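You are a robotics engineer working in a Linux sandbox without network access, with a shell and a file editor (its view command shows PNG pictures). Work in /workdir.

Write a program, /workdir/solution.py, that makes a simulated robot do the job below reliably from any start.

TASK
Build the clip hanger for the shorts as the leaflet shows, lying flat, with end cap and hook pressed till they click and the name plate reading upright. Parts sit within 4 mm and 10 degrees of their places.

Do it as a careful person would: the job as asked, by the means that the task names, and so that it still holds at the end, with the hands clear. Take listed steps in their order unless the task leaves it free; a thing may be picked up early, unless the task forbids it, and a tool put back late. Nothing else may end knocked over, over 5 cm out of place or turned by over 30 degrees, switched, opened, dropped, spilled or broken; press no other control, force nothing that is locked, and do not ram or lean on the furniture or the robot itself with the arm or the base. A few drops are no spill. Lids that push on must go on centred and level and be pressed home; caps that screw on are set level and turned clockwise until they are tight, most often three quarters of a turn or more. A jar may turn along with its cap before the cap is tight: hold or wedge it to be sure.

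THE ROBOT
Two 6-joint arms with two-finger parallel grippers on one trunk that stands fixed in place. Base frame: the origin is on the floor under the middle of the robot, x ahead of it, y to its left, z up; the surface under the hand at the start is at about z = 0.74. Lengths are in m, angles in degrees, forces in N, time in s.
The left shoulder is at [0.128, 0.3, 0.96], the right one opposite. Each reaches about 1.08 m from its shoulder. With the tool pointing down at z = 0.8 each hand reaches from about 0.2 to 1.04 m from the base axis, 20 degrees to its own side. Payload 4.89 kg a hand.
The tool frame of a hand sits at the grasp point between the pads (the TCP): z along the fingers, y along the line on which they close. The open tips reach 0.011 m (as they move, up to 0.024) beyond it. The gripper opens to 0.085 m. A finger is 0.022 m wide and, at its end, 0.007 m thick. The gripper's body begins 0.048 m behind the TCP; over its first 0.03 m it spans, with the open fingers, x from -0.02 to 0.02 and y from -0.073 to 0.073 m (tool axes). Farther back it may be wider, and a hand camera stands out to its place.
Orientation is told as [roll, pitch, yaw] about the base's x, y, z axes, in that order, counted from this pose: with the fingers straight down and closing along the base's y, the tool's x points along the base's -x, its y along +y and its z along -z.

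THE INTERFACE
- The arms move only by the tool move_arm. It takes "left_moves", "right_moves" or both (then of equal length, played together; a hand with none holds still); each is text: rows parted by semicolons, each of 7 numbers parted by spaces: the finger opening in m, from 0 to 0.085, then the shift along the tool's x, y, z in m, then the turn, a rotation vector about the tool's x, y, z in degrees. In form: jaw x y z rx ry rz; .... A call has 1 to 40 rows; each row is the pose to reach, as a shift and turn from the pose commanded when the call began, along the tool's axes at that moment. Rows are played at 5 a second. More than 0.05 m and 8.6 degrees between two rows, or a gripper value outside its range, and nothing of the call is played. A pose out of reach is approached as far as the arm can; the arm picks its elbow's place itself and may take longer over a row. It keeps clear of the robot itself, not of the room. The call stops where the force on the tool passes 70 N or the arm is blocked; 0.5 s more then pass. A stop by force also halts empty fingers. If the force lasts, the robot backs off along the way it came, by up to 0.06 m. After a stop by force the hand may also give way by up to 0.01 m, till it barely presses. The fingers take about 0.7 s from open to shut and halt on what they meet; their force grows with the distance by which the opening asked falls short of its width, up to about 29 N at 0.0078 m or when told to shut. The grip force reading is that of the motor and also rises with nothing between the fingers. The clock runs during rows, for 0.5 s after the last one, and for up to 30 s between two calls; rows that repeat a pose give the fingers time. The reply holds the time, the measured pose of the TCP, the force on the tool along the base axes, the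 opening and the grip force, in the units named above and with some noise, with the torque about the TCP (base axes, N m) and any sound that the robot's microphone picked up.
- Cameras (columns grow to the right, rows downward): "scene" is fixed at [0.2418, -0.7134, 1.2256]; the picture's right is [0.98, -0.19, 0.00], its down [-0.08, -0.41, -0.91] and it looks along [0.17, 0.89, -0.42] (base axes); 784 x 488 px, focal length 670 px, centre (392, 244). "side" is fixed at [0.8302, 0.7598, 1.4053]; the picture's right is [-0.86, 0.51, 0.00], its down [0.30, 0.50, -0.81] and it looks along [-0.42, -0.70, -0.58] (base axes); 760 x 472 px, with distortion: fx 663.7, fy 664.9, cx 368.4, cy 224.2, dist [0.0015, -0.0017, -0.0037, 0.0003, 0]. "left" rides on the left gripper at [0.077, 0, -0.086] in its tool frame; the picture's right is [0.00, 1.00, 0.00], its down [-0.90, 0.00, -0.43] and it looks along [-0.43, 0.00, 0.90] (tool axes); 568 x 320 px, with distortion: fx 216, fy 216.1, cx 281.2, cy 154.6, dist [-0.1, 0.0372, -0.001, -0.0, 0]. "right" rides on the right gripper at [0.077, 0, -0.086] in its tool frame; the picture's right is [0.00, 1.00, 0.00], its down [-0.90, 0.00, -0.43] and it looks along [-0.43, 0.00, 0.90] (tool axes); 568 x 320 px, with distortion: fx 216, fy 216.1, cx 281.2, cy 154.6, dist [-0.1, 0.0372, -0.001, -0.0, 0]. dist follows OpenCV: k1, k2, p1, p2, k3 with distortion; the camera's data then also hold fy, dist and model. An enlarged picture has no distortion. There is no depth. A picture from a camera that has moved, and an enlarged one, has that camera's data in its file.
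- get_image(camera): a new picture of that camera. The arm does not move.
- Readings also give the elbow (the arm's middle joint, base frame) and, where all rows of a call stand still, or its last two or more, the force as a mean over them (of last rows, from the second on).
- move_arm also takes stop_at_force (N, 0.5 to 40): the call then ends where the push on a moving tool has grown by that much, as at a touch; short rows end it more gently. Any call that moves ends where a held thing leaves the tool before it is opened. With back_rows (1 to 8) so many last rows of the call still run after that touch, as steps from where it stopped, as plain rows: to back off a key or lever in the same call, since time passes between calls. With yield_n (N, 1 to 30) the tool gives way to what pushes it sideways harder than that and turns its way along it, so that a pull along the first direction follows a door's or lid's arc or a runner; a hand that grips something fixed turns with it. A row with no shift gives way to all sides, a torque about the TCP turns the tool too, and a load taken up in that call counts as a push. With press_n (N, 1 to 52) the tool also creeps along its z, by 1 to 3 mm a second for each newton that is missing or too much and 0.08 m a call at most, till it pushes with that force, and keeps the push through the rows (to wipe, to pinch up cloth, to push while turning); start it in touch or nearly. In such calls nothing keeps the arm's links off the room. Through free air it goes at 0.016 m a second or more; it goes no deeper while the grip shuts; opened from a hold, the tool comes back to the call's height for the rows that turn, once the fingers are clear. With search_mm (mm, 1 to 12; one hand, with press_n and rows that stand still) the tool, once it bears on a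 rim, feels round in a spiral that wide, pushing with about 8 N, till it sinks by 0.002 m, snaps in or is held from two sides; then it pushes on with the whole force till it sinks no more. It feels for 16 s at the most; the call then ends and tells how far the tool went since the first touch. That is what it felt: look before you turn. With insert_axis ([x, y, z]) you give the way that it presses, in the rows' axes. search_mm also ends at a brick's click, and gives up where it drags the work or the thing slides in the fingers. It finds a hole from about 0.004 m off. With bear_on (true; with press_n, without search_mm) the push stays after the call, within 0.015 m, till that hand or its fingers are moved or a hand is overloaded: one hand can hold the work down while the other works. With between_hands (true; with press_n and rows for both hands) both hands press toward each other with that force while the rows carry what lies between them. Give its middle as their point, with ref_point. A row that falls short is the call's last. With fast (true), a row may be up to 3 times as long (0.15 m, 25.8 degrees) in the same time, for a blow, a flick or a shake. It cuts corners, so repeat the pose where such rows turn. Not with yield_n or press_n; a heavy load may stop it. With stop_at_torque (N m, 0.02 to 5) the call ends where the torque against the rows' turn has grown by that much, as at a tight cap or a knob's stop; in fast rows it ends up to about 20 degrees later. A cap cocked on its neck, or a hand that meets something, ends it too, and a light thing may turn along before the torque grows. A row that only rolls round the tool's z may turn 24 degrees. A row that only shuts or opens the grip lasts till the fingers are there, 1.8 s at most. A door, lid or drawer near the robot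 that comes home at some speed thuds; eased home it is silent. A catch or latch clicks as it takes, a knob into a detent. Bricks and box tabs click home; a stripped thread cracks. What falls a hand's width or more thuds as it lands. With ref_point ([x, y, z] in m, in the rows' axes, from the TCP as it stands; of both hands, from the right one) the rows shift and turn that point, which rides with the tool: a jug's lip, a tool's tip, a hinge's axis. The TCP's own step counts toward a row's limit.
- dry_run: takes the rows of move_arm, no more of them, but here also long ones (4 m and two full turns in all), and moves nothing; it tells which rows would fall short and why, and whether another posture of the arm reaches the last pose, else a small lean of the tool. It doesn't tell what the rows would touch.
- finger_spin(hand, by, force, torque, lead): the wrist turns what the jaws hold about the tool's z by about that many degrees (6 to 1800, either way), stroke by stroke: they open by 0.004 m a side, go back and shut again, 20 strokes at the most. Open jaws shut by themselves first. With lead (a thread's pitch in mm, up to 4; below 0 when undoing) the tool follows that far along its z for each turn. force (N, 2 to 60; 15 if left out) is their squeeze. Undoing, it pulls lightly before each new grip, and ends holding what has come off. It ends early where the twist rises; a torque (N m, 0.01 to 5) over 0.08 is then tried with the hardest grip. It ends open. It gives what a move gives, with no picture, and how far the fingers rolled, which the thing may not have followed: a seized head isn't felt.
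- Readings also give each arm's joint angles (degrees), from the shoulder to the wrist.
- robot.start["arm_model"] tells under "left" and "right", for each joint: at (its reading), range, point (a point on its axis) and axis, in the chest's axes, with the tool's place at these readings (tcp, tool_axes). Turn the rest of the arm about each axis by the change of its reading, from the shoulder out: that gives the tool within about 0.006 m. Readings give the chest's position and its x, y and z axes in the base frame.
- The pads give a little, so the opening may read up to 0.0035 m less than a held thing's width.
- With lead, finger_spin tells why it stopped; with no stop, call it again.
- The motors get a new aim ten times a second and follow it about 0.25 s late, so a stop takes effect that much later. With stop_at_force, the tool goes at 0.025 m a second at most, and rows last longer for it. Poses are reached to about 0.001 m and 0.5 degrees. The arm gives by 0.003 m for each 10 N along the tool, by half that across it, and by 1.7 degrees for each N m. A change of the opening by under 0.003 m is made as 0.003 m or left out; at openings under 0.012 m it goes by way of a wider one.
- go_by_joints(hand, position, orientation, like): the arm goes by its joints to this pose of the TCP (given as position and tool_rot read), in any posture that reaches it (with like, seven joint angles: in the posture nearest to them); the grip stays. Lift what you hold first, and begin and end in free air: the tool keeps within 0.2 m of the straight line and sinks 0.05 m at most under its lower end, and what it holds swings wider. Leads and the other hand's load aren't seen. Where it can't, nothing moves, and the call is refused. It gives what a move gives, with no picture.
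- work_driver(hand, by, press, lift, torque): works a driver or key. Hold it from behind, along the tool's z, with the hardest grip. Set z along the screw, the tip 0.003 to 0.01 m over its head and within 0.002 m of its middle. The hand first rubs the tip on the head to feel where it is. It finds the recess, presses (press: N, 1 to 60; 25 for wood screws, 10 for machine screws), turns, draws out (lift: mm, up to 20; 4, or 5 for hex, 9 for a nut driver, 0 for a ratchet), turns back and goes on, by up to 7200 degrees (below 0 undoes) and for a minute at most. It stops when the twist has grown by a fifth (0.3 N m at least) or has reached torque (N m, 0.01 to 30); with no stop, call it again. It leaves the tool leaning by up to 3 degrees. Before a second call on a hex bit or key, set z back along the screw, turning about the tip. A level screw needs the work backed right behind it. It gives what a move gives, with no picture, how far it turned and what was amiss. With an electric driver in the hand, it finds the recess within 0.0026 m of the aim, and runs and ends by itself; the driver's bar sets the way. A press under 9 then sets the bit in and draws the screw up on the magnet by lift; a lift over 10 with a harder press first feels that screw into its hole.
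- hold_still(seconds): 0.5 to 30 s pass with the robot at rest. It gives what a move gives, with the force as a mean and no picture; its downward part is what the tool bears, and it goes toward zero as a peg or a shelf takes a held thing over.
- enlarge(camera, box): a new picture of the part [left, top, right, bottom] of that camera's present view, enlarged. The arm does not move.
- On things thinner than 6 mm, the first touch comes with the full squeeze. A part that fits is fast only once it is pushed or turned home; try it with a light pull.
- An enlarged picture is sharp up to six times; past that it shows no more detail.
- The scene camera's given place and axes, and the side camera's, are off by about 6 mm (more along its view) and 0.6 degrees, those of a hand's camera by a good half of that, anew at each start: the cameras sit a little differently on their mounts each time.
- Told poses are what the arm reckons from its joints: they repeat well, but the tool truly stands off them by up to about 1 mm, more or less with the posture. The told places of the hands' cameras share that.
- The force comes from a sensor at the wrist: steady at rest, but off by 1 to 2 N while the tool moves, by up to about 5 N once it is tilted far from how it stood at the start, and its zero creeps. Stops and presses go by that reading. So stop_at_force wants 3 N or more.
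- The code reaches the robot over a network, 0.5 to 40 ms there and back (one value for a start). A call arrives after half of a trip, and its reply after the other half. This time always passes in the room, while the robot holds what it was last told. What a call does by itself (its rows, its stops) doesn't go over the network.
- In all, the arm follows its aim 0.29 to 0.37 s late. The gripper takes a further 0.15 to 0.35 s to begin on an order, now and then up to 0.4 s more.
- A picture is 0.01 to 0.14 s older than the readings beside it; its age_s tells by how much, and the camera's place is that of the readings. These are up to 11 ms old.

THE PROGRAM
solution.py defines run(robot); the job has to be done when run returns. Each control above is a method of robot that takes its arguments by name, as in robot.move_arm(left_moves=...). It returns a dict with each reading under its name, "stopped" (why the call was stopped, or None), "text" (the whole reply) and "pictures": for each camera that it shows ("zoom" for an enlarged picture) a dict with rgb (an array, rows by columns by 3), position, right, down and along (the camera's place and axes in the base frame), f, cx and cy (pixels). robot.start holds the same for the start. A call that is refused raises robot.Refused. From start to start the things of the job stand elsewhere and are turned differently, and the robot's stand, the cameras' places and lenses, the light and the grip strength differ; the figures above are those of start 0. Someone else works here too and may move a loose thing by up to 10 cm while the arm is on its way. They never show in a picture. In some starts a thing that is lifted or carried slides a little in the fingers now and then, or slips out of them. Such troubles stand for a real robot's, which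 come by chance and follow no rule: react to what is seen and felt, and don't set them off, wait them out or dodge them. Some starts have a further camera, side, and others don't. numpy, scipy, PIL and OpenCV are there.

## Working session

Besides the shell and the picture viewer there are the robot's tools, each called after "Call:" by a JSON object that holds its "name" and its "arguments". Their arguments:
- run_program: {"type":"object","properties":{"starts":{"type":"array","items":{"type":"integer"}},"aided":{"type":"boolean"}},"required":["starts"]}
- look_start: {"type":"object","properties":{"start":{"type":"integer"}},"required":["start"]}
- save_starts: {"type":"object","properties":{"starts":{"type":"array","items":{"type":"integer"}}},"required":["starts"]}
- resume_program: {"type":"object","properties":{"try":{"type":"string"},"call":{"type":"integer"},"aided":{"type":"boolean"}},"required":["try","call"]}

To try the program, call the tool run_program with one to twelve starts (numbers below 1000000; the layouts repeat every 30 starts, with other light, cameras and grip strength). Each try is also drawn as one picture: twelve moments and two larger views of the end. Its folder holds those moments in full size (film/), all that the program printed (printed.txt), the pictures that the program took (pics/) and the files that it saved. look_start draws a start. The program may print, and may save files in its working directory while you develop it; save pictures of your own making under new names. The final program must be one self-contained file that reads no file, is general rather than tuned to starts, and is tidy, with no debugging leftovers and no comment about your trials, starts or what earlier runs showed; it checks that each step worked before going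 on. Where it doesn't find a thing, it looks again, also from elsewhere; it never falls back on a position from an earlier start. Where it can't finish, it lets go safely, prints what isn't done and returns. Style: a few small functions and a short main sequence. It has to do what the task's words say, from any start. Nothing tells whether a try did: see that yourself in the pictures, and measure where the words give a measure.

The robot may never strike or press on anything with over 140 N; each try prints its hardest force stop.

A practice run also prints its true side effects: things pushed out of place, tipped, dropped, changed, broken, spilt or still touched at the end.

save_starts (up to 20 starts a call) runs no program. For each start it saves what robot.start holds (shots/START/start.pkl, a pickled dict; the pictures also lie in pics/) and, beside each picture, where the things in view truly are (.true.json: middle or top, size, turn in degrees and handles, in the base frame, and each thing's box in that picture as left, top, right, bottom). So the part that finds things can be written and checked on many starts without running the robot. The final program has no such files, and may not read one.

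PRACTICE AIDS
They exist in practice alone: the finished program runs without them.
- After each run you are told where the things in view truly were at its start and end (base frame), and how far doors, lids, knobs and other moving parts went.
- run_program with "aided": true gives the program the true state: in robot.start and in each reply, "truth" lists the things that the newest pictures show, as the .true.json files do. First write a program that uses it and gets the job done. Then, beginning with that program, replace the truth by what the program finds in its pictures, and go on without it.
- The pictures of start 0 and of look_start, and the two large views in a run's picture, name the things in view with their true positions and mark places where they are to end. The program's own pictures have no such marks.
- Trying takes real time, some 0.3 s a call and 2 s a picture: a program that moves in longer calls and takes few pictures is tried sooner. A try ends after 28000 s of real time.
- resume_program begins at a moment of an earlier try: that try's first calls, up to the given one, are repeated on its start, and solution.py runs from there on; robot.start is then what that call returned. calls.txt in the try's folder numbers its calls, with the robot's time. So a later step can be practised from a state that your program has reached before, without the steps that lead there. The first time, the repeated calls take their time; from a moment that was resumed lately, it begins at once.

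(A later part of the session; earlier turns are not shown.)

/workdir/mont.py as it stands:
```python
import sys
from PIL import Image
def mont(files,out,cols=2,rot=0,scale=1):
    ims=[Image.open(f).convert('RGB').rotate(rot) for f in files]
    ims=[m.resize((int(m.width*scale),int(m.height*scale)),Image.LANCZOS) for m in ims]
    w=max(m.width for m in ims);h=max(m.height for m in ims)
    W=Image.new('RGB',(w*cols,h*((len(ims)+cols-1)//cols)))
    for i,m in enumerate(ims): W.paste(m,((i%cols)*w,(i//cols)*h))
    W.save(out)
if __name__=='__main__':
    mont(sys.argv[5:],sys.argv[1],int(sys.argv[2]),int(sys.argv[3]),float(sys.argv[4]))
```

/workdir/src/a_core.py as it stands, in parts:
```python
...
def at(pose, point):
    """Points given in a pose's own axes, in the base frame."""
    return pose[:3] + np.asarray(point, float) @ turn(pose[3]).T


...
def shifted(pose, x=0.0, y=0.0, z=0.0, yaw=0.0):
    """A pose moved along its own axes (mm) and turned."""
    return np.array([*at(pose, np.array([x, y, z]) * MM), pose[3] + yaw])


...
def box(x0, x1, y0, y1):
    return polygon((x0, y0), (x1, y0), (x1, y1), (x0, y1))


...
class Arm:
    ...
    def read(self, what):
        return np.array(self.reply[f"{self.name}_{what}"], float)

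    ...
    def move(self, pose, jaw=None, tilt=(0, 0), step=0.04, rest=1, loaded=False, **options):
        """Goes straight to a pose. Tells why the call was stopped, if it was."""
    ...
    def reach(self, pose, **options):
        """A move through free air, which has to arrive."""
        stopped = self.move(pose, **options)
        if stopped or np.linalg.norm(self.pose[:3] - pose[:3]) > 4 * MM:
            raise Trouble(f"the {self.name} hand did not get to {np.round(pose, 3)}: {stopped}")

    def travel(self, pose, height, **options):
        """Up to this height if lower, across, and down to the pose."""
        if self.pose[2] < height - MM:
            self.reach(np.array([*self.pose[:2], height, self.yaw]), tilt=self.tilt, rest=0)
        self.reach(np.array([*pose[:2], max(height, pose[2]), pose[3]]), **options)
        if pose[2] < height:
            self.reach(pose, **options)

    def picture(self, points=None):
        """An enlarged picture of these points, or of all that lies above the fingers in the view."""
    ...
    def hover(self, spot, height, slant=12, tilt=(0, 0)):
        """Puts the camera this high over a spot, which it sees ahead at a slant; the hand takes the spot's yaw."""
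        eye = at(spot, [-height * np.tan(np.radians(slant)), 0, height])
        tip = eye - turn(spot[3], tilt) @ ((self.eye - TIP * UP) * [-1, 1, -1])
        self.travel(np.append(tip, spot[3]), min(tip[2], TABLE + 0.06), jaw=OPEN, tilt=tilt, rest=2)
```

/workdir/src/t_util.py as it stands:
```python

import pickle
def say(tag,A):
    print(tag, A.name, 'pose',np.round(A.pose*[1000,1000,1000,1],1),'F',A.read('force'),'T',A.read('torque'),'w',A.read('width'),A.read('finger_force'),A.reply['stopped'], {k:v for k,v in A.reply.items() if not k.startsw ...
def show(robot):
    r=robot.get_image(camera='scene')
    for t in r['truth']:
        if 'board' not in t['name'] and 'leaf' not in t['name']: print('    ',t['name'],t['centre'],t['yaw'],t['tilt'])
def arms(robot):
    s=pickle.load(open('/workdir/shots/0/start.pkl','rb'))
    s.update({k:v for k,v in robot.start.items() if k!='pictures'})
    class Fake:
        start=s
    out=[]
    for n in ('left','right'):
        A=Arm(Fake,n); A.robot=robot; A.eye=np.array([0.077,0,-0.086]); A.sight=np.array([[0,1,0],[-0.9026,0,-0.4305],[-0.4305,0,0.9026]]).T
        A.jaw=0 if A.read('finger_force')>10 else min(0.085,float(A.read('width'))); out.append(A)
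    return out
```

Call:
{"name": "resume_program", "arguments": {"try": "013_start0", "call": 159, "aided": true}}

```text
start 0: the program ran to its end; ended at 281 s after 16 calls; force stops 0; side effects: none; picture: runs/014_start0/film.png
truly, at the start (base frame, m): waistband clip middle [0.373, 0.288, 0.754], turned -163.0 degrees; waistband clip middle [0.226, -0.075, 0.754], turned 176.0 degrees; non-slip sleeve middle [0.317, 0.11, 0.754], turned 178.0 degrees; hanger rod middle [0.262, 0.06, 0.759], turned -180.0 degrees; size cube middle [0.41, -0.16, 0.754], turned -90.0 degrees; name plate middle [0.577, -0.215, 0.752], turned 149.0 degrees; rod end cap middle [0.322, 0.33, 0.753], turned 90.0 degrees; swivel hook middle [0.534, 0.32, 0.756], turned -90.0 degrees; wooden hanger frame middle [0.44, 0.08, 0.754], turned -90.0 degrees; clip hanger leaflet middle [0.771, 0.079, 0.873], turned -87.0 degrees; green project board middle [0.432, 0.08, 0.75], turned -90.0 degrees
truly, at the end (base frame, m): waistband clip middle [0.394, 0.207, 0.754], turned -92.0 degrees; waistband clip middle [0.388, -0.04, 0.754], turned -92.0 degrees; non-slip sleeve middle [0.413, 0.084, 0.754], turned -1.0 degrees; hanger rod middle [0.402, 0.081, 0.754], turned 179.0 degrees; size cube middle [0.5, 0.081, 0.754], turned -91.0 degrees; name plate middle [0.577, -0.215, 0.752], turned 149.0 degrees; rod end cap middle [0.406, 0.247, 0.754], turned 179.0 degrees; swivel hook middle [0.533, 0.08, 0.754], turned -91.0 degrees; wooden hanger frame middle [0.442, 0.083, 0.754], turned -91.0 degrees; green project board middle [0.432, 0.08, 0.75], turned -90.0 degrees; clip hanger leaflet middle [0.771, 0.079, 0.873], turned -87.0 degrees
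hook -12 left pose [514.2  81.3 748.5  -1.4] F [12.5  0.2 -0.1] T [-0.04 -0.26 -0.03] w 0.005 25.3 None {'t': 263.0}
     R [-10.4, -0.5, 1.7] [0.3746, 0.0849, 0.7718] [0.5194, 0.081, 0.7747] [-0.1, -0.6, -1.5] [0.5, -14.3, -1.5]
hook -14 left pose [512.2  81.3 748.5  -1.4] F [13.9 -0.2 -0.4] T [-0.01 -0.29 -0.02] w 0.005 25.6 None {'t': 264.3}
     R [-12.7, -0.3, 0.3] [0.3734, 0.0848, 0.7711] [0.5175, 0.0815, 0.7744] [-0.1, -0.7, -1.4] [0.4, -14.1, -1.4]
hook -16 left pose [510.2  81.4 748.5  -1.4] F [16.2 -0.7 -0.8] T [-0.01 -0.38 -0.01] w 0.005 25.5 None {'t': 265.6}
     R [-15.1, -0.5, 0.6] [0.3727, 0.0848, 0.7711] [0.5164, 0.0817, 0.7754] [-0.1, -0.9, -1.4] [0.4, -14.0, -1.4]
hook -18 left pose [508.2  81.4 748.5  -1.4] F [11.7 -0.4 -1.7] T [ 0.04 -0.37  0.  ] w 0.005 25.7 None {'t': 266.9, 'heard': 'snap'}
     R [-9.6, 0.5, -1.4] [0.3741, 0.0848, 0.7712] [0.5125, 0.0819, 0.7741] [0.0, -0.7, -1.4] [0.5, -13.8, -1.4]
     waistband clip [0.385, 0.208, 0.755] -91.0 2
     waistband clip [0.379, -0.039, 0.754] -92.0 1
     non-slip sleeve [0.398, 0.083, 0.756] 180.0 90
     hanger rod [0.392, 0.082, 0.756] 179.0 90
     size cube [0.49, 0.082, 0.756] -91.0 90
     name plate [0.577, -0.215, 0.752] 149.0 0
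     rod end cap [0.396, 0.248, 0.756] 179.0 90
     swivel hook [0.522, 0.081, 0.757] -91.0 90
     wooden hanger frame [0.432, 0.084, 0.757] -91.0 90
relax left pose [523.2  81.  748.5  -1.4] F [-1.1  0.4 -2.2] T [-0.05 -0.31 -0.02] w 0.005 25.7 None {'t': 269.5}
     waistband clip [0.394, 0.207, 0.754] -92.0 0
     waistband clip [0.388, -0.04, 0.754] -92.0 0
     non-slip sleeve [0.413, 0.084, 0.754] -1.0 90
     hanger rod [0.402, 0.081, 0.754] 179.0 90
     size cube [0.5, 0.081, 0.754] -91.0 90
     name plate [0.577, -0.215, 0.752] 149.0 0
     rod end cap [0.406, 0.247, 0.754] 179.0 90
     swivel hook [0.533, 0.08, 0.754] -91.0 90
     wooden hanger frame [0.442, 0.083, 0.754] -91.0 90
```

View /workdir/runs/014_start0/film.png

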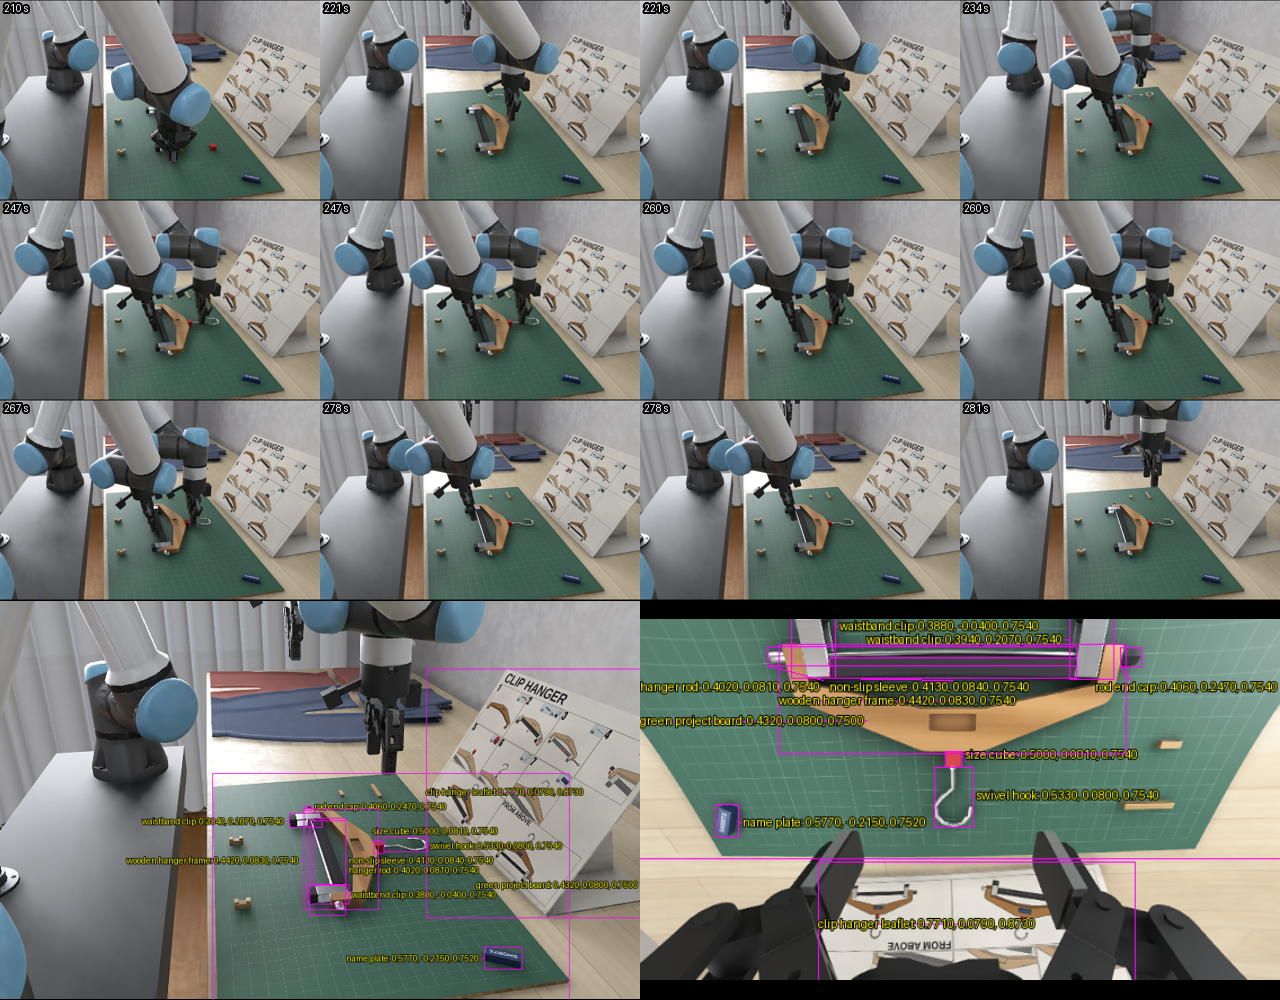

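```bash
cd /workdir && sed -i "s/t\['yaw'\],t\['tilt'\])/t['yaw'],t['tilt'],t['foot_top_z'])/" src/t_util.py && cat > src/t_mech5.py <<'EOF'
def run(robot):
    L,R=arms(robot)
    Z=0.746
    F=np.array([0.4425,0.083,Z,-1.4])
    R.tilt=np.array([0,-15.]); R.yaw=-1.4
    L.move(L.pose,jaw=0.02,rest=3); L.reach(shifted(L.pose,z=30))
    R.move(shifted(R.pose,x=-5),tilt=R.tilt); R.reach(shifted(R.pose,z=30),tilt=R.tilt)
    show(robot)
    L.travel(shifted(F,146+11+12,0,2.5),0.78,jaw=0); say('left',L)
    R.travel(shifted(F,8-11-6,0,3),0.78,jaw=0.035,tilt=(0,-15)); say('right',R)
    R.move(shifted(F,8-11,0,3),tilt=(0,-15)); say('right',R)
    L.picture()
    for v in range(6,-40,-3):
        s=L.move(shifted(F,157+v,0,2.5),step=0.002,rest=2,loaded=True); say(f'hook {v}',L); print('     R',L.reply['right_force'],L.reply['right_position'],L.reply['left_position'],L.reply['left_tool_rot'],L.reply['right_tool_rot'])
        if abs(L.read('force')[0])>30 or 'heard' in L.reply: break
    show(robot)
    L.move(shifted(F,157+10,0,2.5),step=0.004,loaded=True); say('relax',L)
    L.travel(np.array([0.42,0.5,1.0,0]),0.85)
    R.move(shifted(R.pose,x=-5),tilt=R.tilt); R.reach(shifted(R.pose,z=40),tilt=R.tilt)
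    show(robot)
    R.hover(shifted(F,30,0,8),0.25); R.picture()
EOF
cat src/a_core.py src/t_util.py src/t_mech5.py > solution.py
```

```text
(no output)
```

Call:
{"name": "resume_program", "arguments": {"try": "013_start0", "call": 154, "aided": true}}

```text
start 0: the program ran to its end; ended at 292 s after 31 calls; force stops 0; side effects: none; picture: runs/015_start0/film.png
truly, at the start (base frame, m): waistband clip middle [0.373, 0.288, 0.754], turned -163.0 degrees; waistband clip middle [0.226, -0.075, 0.754], turned 176.0 degrees; non-slip sleeve middle [0.317, 0.11, 0.754], turned 178.0 degrees; hanger rod middle [0.262, 0.06, 0.759], turned -180.0 degrees; size cube middle [0.41, -0.16, 0.754], turned -90.0 degrees; name plate middle [0.577, -0.215, 0.752], turned 149.0 degrees; rod end cap middle [0.322, 0.33, 0.753], turned 90.0 degrees; swivel hook middle [0.534, 0.32, 0.756], turned -90.0 degrees; wooden hanger frame middle [0.44, 0.08, 0.754], turned -90.0 degrees; clip hanger leaflet middle [0.771, 0.079, 0.873], turned -87.0 degrees; green project board middle [0.432, 0.08, 0.75], turned -90.0 degrees
truly, at the end (base frame, m): waistband clip middle [0.393, 0.205, 0.754], turned -91.0 degrees; waistband clip middle [0.387, -0.039, 0.754], turned -91.0 degrees; non-slip sleeve middle [0.4, 0.083, 0.754], turned -2.0 degrees; hanger rod middle [0.401, 0.082, 0.753], turned 179.0 degrees; size cube middle [0.5, 0.082, 0.754], turned -91.0 degrees; name plate middle [0.577, -0.215, 0.752], turned 149.0 degrees; rod end cap middle [0.405, 0.248, 0.753], turned 178.0 degrees; swivel hook middle [0.532, 0.081, 0.754], turned -91.0 degrees; wooden hanger frame middle [0.442, 0.083, 0.754], turned -91.0 degrees; green project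 board middle [0.432, 0.08, 0.75], turned -90.0 degrees; clip hanger leaflet middle [0.771, 0.079, 0.873], turned -87.0 degrees
0.5] [0.4332, 0.0829, 0.7719] [0.6001, 0.0788, 0.7732] [-0.1, -0.2, -1.5] [0.5, -14.9, -1.5]
hook -3 left pose [596.5  79.2 748.5  -1.4] F [6.1 0.9 1.3] T [-0.12 -0.14  0.  ] w 0.0 19.1 None {'t': 274.1}
     R [-3.8, 0.3, -0.2] [0.432, 0.0829, 0.7719] [0.5979, 0.0793, 0.7733] [-0.1, -0.5, -1.5] [0.4, -14.7, -1.5]
hook -6 left pose [593.5  79.3 748.5  -1.4] F [9.3 0.8 1.4] T [-0.09 -0.15 -0.01] w 0.0 19.1 None {'t': 275.5}
     R [-6.9, -1.6, 0.5] [0.4311, 0.0832, 0.7717] [0.5967, 0.0791, 0.7731] [-0.1, -0.7, -1.5] [0.3, -14.7, -1.5]
hook -9 left pose [590.5  79.4 748.5  -1.4] F [14.1 -0.2  0.8] T [-0.02 -0.27 -0.02] w 0.0 19.0 None {'t': 277.0}
     R [-10.4, -0.8, 0.5] [0.4297, 0.0837, 0.7718] [0.595, 0.0798, 0.7737] [0.0, -0.9, -1.4] [0.2, -14.5, -1.4]
hook -12 left pose [587.5  79.5 748.5  -1.4] F [17.6 -0.1  0. ] T [-0.04 -0.41  0.  ] w 0.0 18.7 None {'t': 278.6}
     R [-13.9, 0.3, 1.4] [0.4285, 0.0838, 0.7717] [0.5931, 0.0795, 0.7741] [0.0, -1.1, -1.4] [0.2, -14.3, -1.3]
hook -15 left pose [584.5  79.5 748.5  -1.4] F [21.3  0.4  1.5] T [ 0.01 -0.42 -0.01] w 0.0 18.9 None {'t': 280.1, 'heard': 'snap'}
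     R [-17.2, -0.1, 1.3] [0.4276, 0.0839, 0.7718] [0.5916, 0.0801, 0.7755] [0.0, -1.4, -1.4] [0.2, -14.2, -1.4]
     waistband clip [0.39, 0.206, 0.754] -92.0 0 [0.746, 0.762]
     waistband clip [0.384, -0.039, 0.754] -92.0 0 [0.746, 0.762]
     non-slip sleeve [0.397, 0.083, 0.754] 179.0 90 [0.746, 0.762]
     hanger rod [0.396, 0.082, 0.753] 179.0 90 [0.746, 0.76]
     size cube [0.494, 0.082, 0.754] -92.0 90 [0.746, 0.762]
     name plate [0.577, -0.215, 0.752] 149.0 0 [0.746, 0.758]
     rod end cap [0.401, 0.248, 0.753] 178.0 90 [0.746, 0.76]
     swivel hook [0.526, 0.081, 0.754] -92.0 90 [0.745, 0.763]
     wooden hanger frame [0.436, 0.084, 0.754] -92.0 90 [0.746, 0.762]
relax left pose [609.5  78.9 748.5  -1.4] F [-0.6  0.4  0. ] T [-0.07 -0.09 -0.03] w 0.0 23.4 None {'t': 282.4}
     waistband clip [0.393, 0.205, 0.754] -91.0 0 [0.746, 0.762]
     waistband clip [0.387, -0.039, 0.754] -91.0 0 [0.746, 0.762]
     non-slip sleeve [0.4, 0.083, 0.754] -2.0 90 [0.746, 0.762]
     hanger rod [0.401, 0.082, 0.753] 179.0 90 [0.746, 0.76]
     size cube [0.5, 0.082, 0.754] -91.0 90 [0.746, 0.762]
     name plate [0.577, -0.215, 0.752] 149.0 0 [0.746, 0.758]
     rod end cap [0.405, 0.248, 0.753] 178.0 90 [0.746, 0.76]
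     swivel hook [0.532, 0.081, 0.754] -91.0 90 [0.745, 0.763]
     wooden hanger frame [0.442, 0.083, 0.754] -91.0 90 [0.746, 0.762]
```

```bash
cd /workdir && head -20 runs/015_start0/printed.txt | cut -c1-200; python mont.py pics/a.png 2 180 1.2 runs/015_start0/pics/*zoom*.png
```

```text
     waistband clip [0.396, 0.205, 0.754] -91.0 0 [0.746, 0.762]
     waistband clip [0.39, -0.04, 0.754] -90.0 0 [0.746, 0.762]
     non-slip sleeve [0.403, 0.083, 0.754] -157.0 90 [0.746, 0.762]
     hanger rod [0.403, 0.081, 0.753] 179.0 90 [0.746, 0.76]
     size cube [0.501, 0.082, 0.754] -91.0 90 [0.746, 0.762]
     name plate [0.577, -0.215, 0.752] 149.0 0 [0.746, 0.758]
     rod end cap [0.406, 0.247, 0.753] 178.0 90 [0.746, 0.76]
     swivel hook [0.536, 0.081, 0.753] -92.0 91 [0.745, 0.762]
     wooden hanger frame [0.442, 0.083, 0.754] -91.0 90 [0.746, 0.762]
left left pose [611.4  79.  748.6  -1.4] F [-0.3  0.   0.6] T [ 0.   -0.06  0.01] w 0.0 22.9 None {'t': 263.4}
right right pose [433.4  83.2 748.9  -1.4] F [ 0.5 -0.2 -0.2] T [0.04 0.09 0.02] w 0.0356 0.1 None {'t': 266.7}
right right pose [439.5  83.  748.9  -1.4] F [ 0.3 -0.1 -0.6] T [ 0.01  0.03 -0.01] w 0.0356 0.0 None {'t': 267.8}
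hook 6 left pose [605.5  79.  748.5  -1.4] F [-0.4  0.7  0. ] T [-0.09 -0.08  0.  ] w 0.0 23.5 None {'t': 269.5}
     R [0.2, -0.1, -0.3] [0.4332, 0.0829, 0.7719] [0.6055, 0.0793, 0.773] [-0.1, -0.1, -1.5] [0.5, -14.9, -1.6]
hook 3 left pose [602.5  79.1 748.5  -1.4] F [0.1 0.5 0.3] T [-0.08  0.01  0.01] w 0.0 23.6 None {'t': 271.1}
     R [0.1, -0.1, -0.1] [0.4332, 0.0829, 0.7719] [0.6025, 0.0792, 0.7733] [-0.1, -0.1, -1.5] [0.5, -14.9, -1.5]
hook 0 left pose [599.5  79.2 748.5  -1.4] F [2.3 0.9 0.4] T [-0.13 -0.02  0.01] w 0.0 19.1 None {'t': 272.5}
     R [-0.2, -0.2, -0.5] [0.4332, 0.0829, 0.7719] [0.6001, 0.0788, 0.7732] [-0.1, -0.2, -1.5] [0.5, -14.9, -1.5]
hook -3 left pose [596.5  79.2 748.5  -1.4] F [6.1 0.9 1.3] T [-0.12 -0.14  0.  ] w 0.0 19.1 None {'t': 274.1}
     R [-3.8, 0.3, -0.2] [0.432, 0.0829, 0.7719] [0.5979, 0.0793, 0.7733] [-0.1, -0.5, -1.5] [0.4, -14.7, -1.5]
```

View /workdir/pics/a.png

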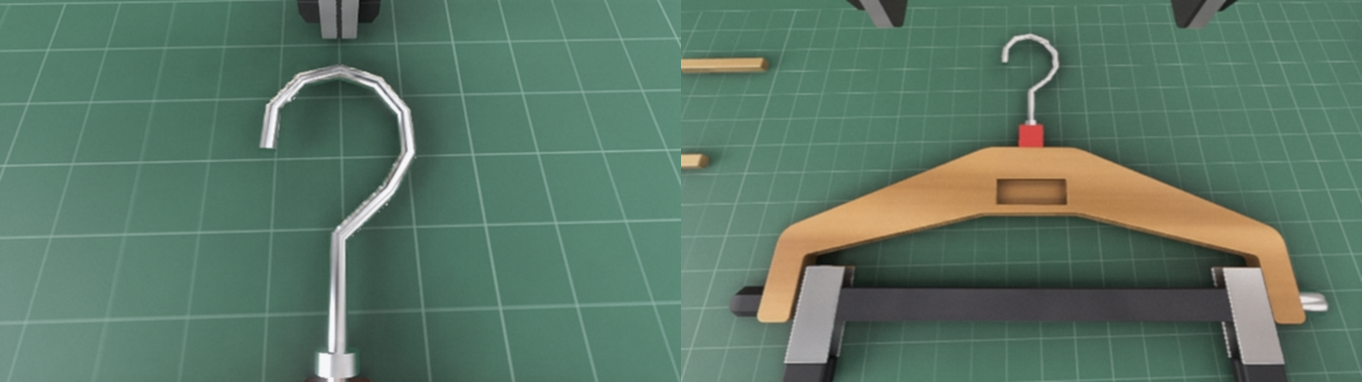

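```bash
cd /workdir && tail -3 runs/014_start0/calls.txt; cat > src/t_mech6.py <<'EOF'
def run(robot):
    L,R=arms(robot)
    show(robot)
    robot.hold_still(seconds=20)
    show(robot)
    Z=0.746
    F=np.array([0.442,0.083,Z,-1.4])
    R.hover(shifted(F,110,0,8),0.12,slant=0,tilt=(0,-35)); R.picture(at(shifted(F,110,0,8),box(-50,50,-30,30)))
EOF
cat src/a_core.py src/t_util.py src/t_mech6.py > solution.py
```

```text
173 279.4 s move_arm
174 281.3 s move_arm
175 281.3 s enlarge
```

Call:
{"name": "resume_program", "arguments": {"try": "014_start0", "call": 174, "aided": true}}

```text
start 0: the program ran to its end; ended at 304 s after 5 calls; force stops 0; side effects: none; picture: runs/016_start0/film.png
truly, at the start (base frame, m): waistband clip middle [0.373, 0.288, 0.754], turned -163.0 degrees; waistband clip middle [0.226, -0.075, 0.754], turned 176.0 degrees; non-slip sleeve middle [0.317, 0.11, 0.754], turned 178.0 degrees; hanger rod middle [0.262, 0.06, 0.759], turned -180.0 degrees; size cube middle [0.41, -0.16, 0.754], turned -90.0 degrees; name plate middle [0.577, -0.215, 0.752], turned 149.0 degrees; rod end cap middle [0.322, 0.33, 0.753], turned 90.0 degrees; swivel hook middle [0.534, 0.32, 0.756], turned -90.0 degrees; wooden hanger frame middle [0.44, 0.08, 0.754], turned -90.0 degrees; clip hanger leaflet middle [0.771, 0.079, 0.873], turned -87.0 degrees; green project board middle [0.432, 0.08, 0.75], turned -90.0 degrees
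truly, at the end (base frame, m): waistband clip middle [0.394, 0.207, 0.754], turned -92.0 degrees; waistband clip middle [0.388, -0.04, 0.754], turned -92.0 degrees; non-slip sleeve middle [0.413, 0.084, 0.754], turned -1.0 degrees; hanger rod middle [0.402, 0.081, 0.754], turned 179.0 degrees; size cube middle [0.5, 0.081, 0.754], turned -91.0 degrees; name plate middle [0.577, -0.215, 0.752], turned 149.0 degrees; rod end cap middle [0.406, 0.247, 0.754], turned 179.0 degrees; swivel hook middle [0.533, 0.08, 0.754], turned -91.0 degrees; clip hanger leaflet middle [0.771, 0.079, 0.873], turned -87.0 degrees; wooden hanger frame middle [0.442, 0.083, 0.754], turned -91.0 degrees; green project board middle [0.432, 0.08, 0.75], turned -90.0 degrees
     waistband clip [0.394, 0.207, 0.754] -92.0 0 [0.746, 0.762]
     waistband clip [0.388, -0.04, 0.754] -92.0 0 [0.746, 0.762]
     non-slip sleeve [0.413, 0.084, 0.754] -1.0 90 [0.746, 0.762]
     hanger rod [0.402, 0.081, 0.754] 179.0 90 [0.744, 0.763]
     size cube [0.5, 0.081, 0.754] -91.0 90 [0.746, 0.762]
     name plate [0.577, -0.215, 0.752] 149.0 0 [0.746, 0.758]
     rod end cap [0.406, 0.247, 0.754] 179.0 90 [0.744, 0.764]
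     swivel hook [0.533, 0.08, 0.754] -91.0 90 [0.749, 0.759]
     wooden hanger frame [0.442, 0.083, 0.754] -91.0 90 [0.746, 0.762]
     waistband clip [0.394, 0.207, 0.754] -92.0 0 [0.746, 0.762]
     waistband clip [0.388, -0.04, 0.754] -92.0 0 [0.746, 0.762]
     non-slip sleeve [0.413, 0.084, 0.754] -1.0 90 [0.746, 0.762]
     hanger rod [0.402, 0.081, 0.754] 179.0 90 [0.744, 0.763]
     size cube [0.5, 0.081, 0.754] -91.0 90 [0.746, 0.762]
     name plate [0.577, -0.215, 0.752] 149.0 0 [0.746, 0.758]
     rod end cap [0.406, 0.247, 0.754] 179.0 90 [0.744, 0.764]
     swivel hook [0.533, 0.08, 0.754] -91.0 90 [0.749, 0.759]
     wooden hanger frame [0.442, 0.083, 0.754] -91.0 90 [0.746, 0.762]
```

```bash
cd /workdir && cat > src/t_mech7.py <<'EOF'
def run(robot):
    L,R=arms(robot)
    Z=0.746
    F=np.array([0.4428,0.083,Z,-1.4])
    LT=(0,10); RT=(0,-30)
    hook=np.array([0.534,0.32,Z+0.010,0])
    R.travel(shifted(F,8-9.5-5,0,7.5),0.79,jaw=0.035,tilt=RT); say('right',R)
    R.move(shifted(F,8-9.5-0.5,0,7.5),tilt=RT); say('right',R)
    L.travel(shifted(hook,-7-0.8,0,-4.5),0.80,jaw=0.024,tilt=LT); L.picture(at(hook,box(-60,30,-30,30)))
    L.move(L.pose,jaw=0,rest=4,tilt=LT); say('grip',L)
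    L.travel(shifted(F,82.2+36,0,3.5),0.785,rest=2,tilt=LT); L.picture(at(shifted(F,80,0,8),box(-40,40,-30,30)))
    show(robot)
    for v in (24,14,6,0,-3,-6,-9,-12,-15,-18,-21,-24,-27):
        s=L.move(shifted(F,82.2+v,0,3.5),step=0.002,rest=2,loaded=True,tilt=LT); say(f'hook {v}',L); print('     R',L.reply['right_force'],L.reply['right_position'],L.reply['left_position'],L.reply['left_tool_rot'],L.reply['right_tool_rot'])
        if abs(L.read('force')[0])>30 or 'heard' in L.reply: break
    show(robot)
    robot.get_image(camera='side'); robot.get_image(camera='left'); robot.get_image(camera='right')
    L.move(shifted(F,82.2-3,0,3.5),step=0.002,loaded=True,tilt=LT); say('relax',L)
    L.move(L.pose,jaw=0.02,rest=3,tilt=LT); L.travel(np.array([0.42,0.5,1.0,0]),0.85)
    R.move(shifted(R.pose,x=-4),tilt=R.tilt); R.reach(shifted(R.pose,z=40),tilt=R.tilt)
    show(robot)
    R.hover(shifted(F,30,0,8),0.25); R.picture()
EOF
cat src/a_core.py src/t_util.py src/t_mech7.py > solution.py
```

```text
(no output)
```

Call:
{"name": "resume_program", "arguments": {"try": "013_start0", "call": 132, "aided": true}}

```text
start 0: the program ran to its end; ended at 274 s after 36 calls; force stops 0; side effects: none; picture: runs/017_start0/film.png
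truly, at the start (base frame, m): waistband clip middle [0.373, 0.288, 0.754], turned -163.0 degrees; waistband clip middle [0.226, -0.075, 0.754], turned 176.0 degrees; non-slip sleeve middle [0.317, 0.11, 0.754], turned 178.0 degrees; hanger rod middle [0.262, 0.06, 0.759], turned -180.0 degrees; size cube middle [0.41, -0.16, 0.754], turned -90.0 degrees; name plate middle [0.577, -0.215, 0.752], turned 149.0 degrees; rod end cap middle [0.322, 0.33, 0.753], turned 90.0 degrees; swivel hook middle [0.534, 0.32, 0.756], turned -90.0 degrees; wooden hanger frame middle [0.44, 0.08, 0.754], turned -90.0 degrees; clip hanger leaflet middle [0.771, 0.079, 0.873], turned -87.0 degrees; green project board middle [0.432, 0.08, 0.75], turned -90.0 degrees
truly, at the end (base frame, m): waistband clip middle [0.393, 0.205, 0.754], turned -91.0 degrees; waistband clip middle [0.387, -0.04, 0.754], turned -91.0 degrees; non-slip sleeve middle [0.4, 0.083, 0.754], turned -7.0 degrees; hanger rod middle [0.401, 0.081, 0.753], turned 179.0 degrees; size cube middle [0.5, 0.082, 0.754], turned -91.0 degrees; name plate middle [0.577, -0.215, 0.752], turned 149.0 degrees; rod end cap middle [0.405, 0.247, 0.753], turned 178.0 degrees; swivel hook middle [0.532, 0.081, 0.754], turned -91.0 degrees; wooden hanger frame middle [0.442, 0.083, 0.754], turned -91.0 degrees; green project board middle [0.432, 0.08, 0.75], turned -90.0 degrees; clip hanger leaflet middle [0.771, 0.079, 0.873], turned -87.0 degrees
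32, 0.7745] [0.5272, 0.0813, 0.7731] [-0.3, 9.8, -1.3] [0.8, -29.6, -1.7]
hook -6 left pose [519.   81.1 749.5  -1.4] F [ 6.1  0.6 -2.4] T [-0.03 -0.38 -0.01] w 0.005 25.5 None {'t': 252.9}
     R [-5.6, -0.7, 0.5] [0.4265, 0.0834, 0.7741] [0.5258, 0.0812, 0.7729] [-0.3, 9.6, -1.4] [0.7, -29.5, -1.6]
hook -9 left pose [516.   81.2 749.5  -1.4] F [ 9.5  0.1 -2.4] T [ 0.04 -0.42 -0.02] w 0.005 26.0 None {'t': 254.4}
     R [-8.2, -1.1, 0.5] [0.4254, 0.0837, 0.7743] [0.5243, 0.0813, 0.7731] [-0.3, 9.4, -1.4] [0.7, -29.4, -1.6]
hook -12 left pose [513.   81.3 749.5  -1.4] F [14.5 -0.1 -2.3] T [-0.01 -0.45  0.01] w 0.005 26.0 None {'t': 255.9}
     R [-12.8, -0.6, 1.7] [0.4241, 0.0839, 0.7746] [0.5227, 0.0818, 0.7738] [-0.3, 9.2, -1.3] [0.7, -29.2, -1.5]
hook -15 left pose [510.   81.4 749.5  -1.4] F [18.8  0.4 -2.1] T [-0.03 -0.48  0.  ] w 0.005 25.8 None {'t': 257.4}
     R [-17.2, -1.2, 2.4] [0.4227, 0.0837, 0.7743] [0.5208, 0.0819, 0.774] [-0.3, 9.0, -1.3] [0.6, -29.1, -1.5]
hook -18 left pose [507.   81.4 749.5  -1.4] F [20.5  0.6 -2.9] T [-0.01 -0.6   0.01] w 0.005 25.7 None {'t': 258.9, 'heard': 'snap'}
     R [-19.0, -1.2, 3.3] [0.4222, 0.0838, 0.775] [0.5191, 0.0818, 0.7742] [-0.3, 8.8, -1.3] [0.6, -29.0, -1.5]
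     waistband clip [0.388, 0.206, 0.754] -91.0 0 [0.746, 0.762]
     waistband clip [0.383, -0.039, 0.754] -91.0 0 [0.746, 0.762]
     non-slip sleeve [0.396, 0.083, 0.754] 179.0 90 [0.746, 0.762]
     hanger rod [0.395, 0.082, 0.753] 179.0 90 [0.746, 0.761]
     size cube [0.493, 0.082, 0.755] -90.0 89 [0.746, 0.764]
     name plate [0.577, -0.215, 0.752] 149.0 0 [0.746, 0.758]
     rod end cap [0.399, 0.248, 0.753] 179.0 90 [0.746, 0.761]
     swivel hook [0.525, 0.081, 0.756] -91.0 89 [0.75, 0.762]
     wooden hanger frame [0.435, 0.083, 0.755] -91.0 89 [0.746, 0.764]
relax left pose [522.   81.1 749.5  -1.4] F [ 0.2 -0.2 -2. ] T [ 0.02 -0.3  -0.01] w 0.005 25.7 None {'t': 261.6}
     waistband clip [0.393, 0.205, 0.754] -91.0 0 [0.746, 0.762]
     waistband clip [0.387, -0.04, 0.754] -91.0 0 [0.746, 0.762]
     non-slip sleeve [0.4, 0.083, 0.754] -7.0 90 [0.746, 0.762]
     hanger rod [0.401, 0.081, 0.753] 179.0 90 [0.746, 0.76]
     size cube [0.5, 0.082, 0.754] -91.0 90 [0.746, 0.762]
     name plate [0.577, -0.215, 0.752] 149.0 0 [0.746, 0.758]
     rod end cap [0.405, 0.247, 0.753] 178.0 90 [0.746, 0.76]
     swivel hook [0.532, 0.081, 0.754] -91.0 90 [0.749, 0.759]
     wooden hanger frame [0.442, 0.083, 0.754] -91.0 90 [0.746, 0.762]
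```

```bash
cd /workdir && ls runs/017_start0/pics | grep png | tr '\n' ' '; python mont.py pics/a.png 3 0 1 $(ls runs/017_start0/pics/*side.png | tail -1) $(ls runs/017_start0/pics/*scene.png | tail -2 | head -1) $(ls runs/017_start0/pics/*left.png | tail -1) $(ls runs/017_start0/pics/*zoom.png | tail -3)
```

```text
175_zoom.png 180_zoom.png 181_scene.png 193_scene.png 194_side.png 195_left.png 196_right.png 203_scene.png 206_zoom.png 
```

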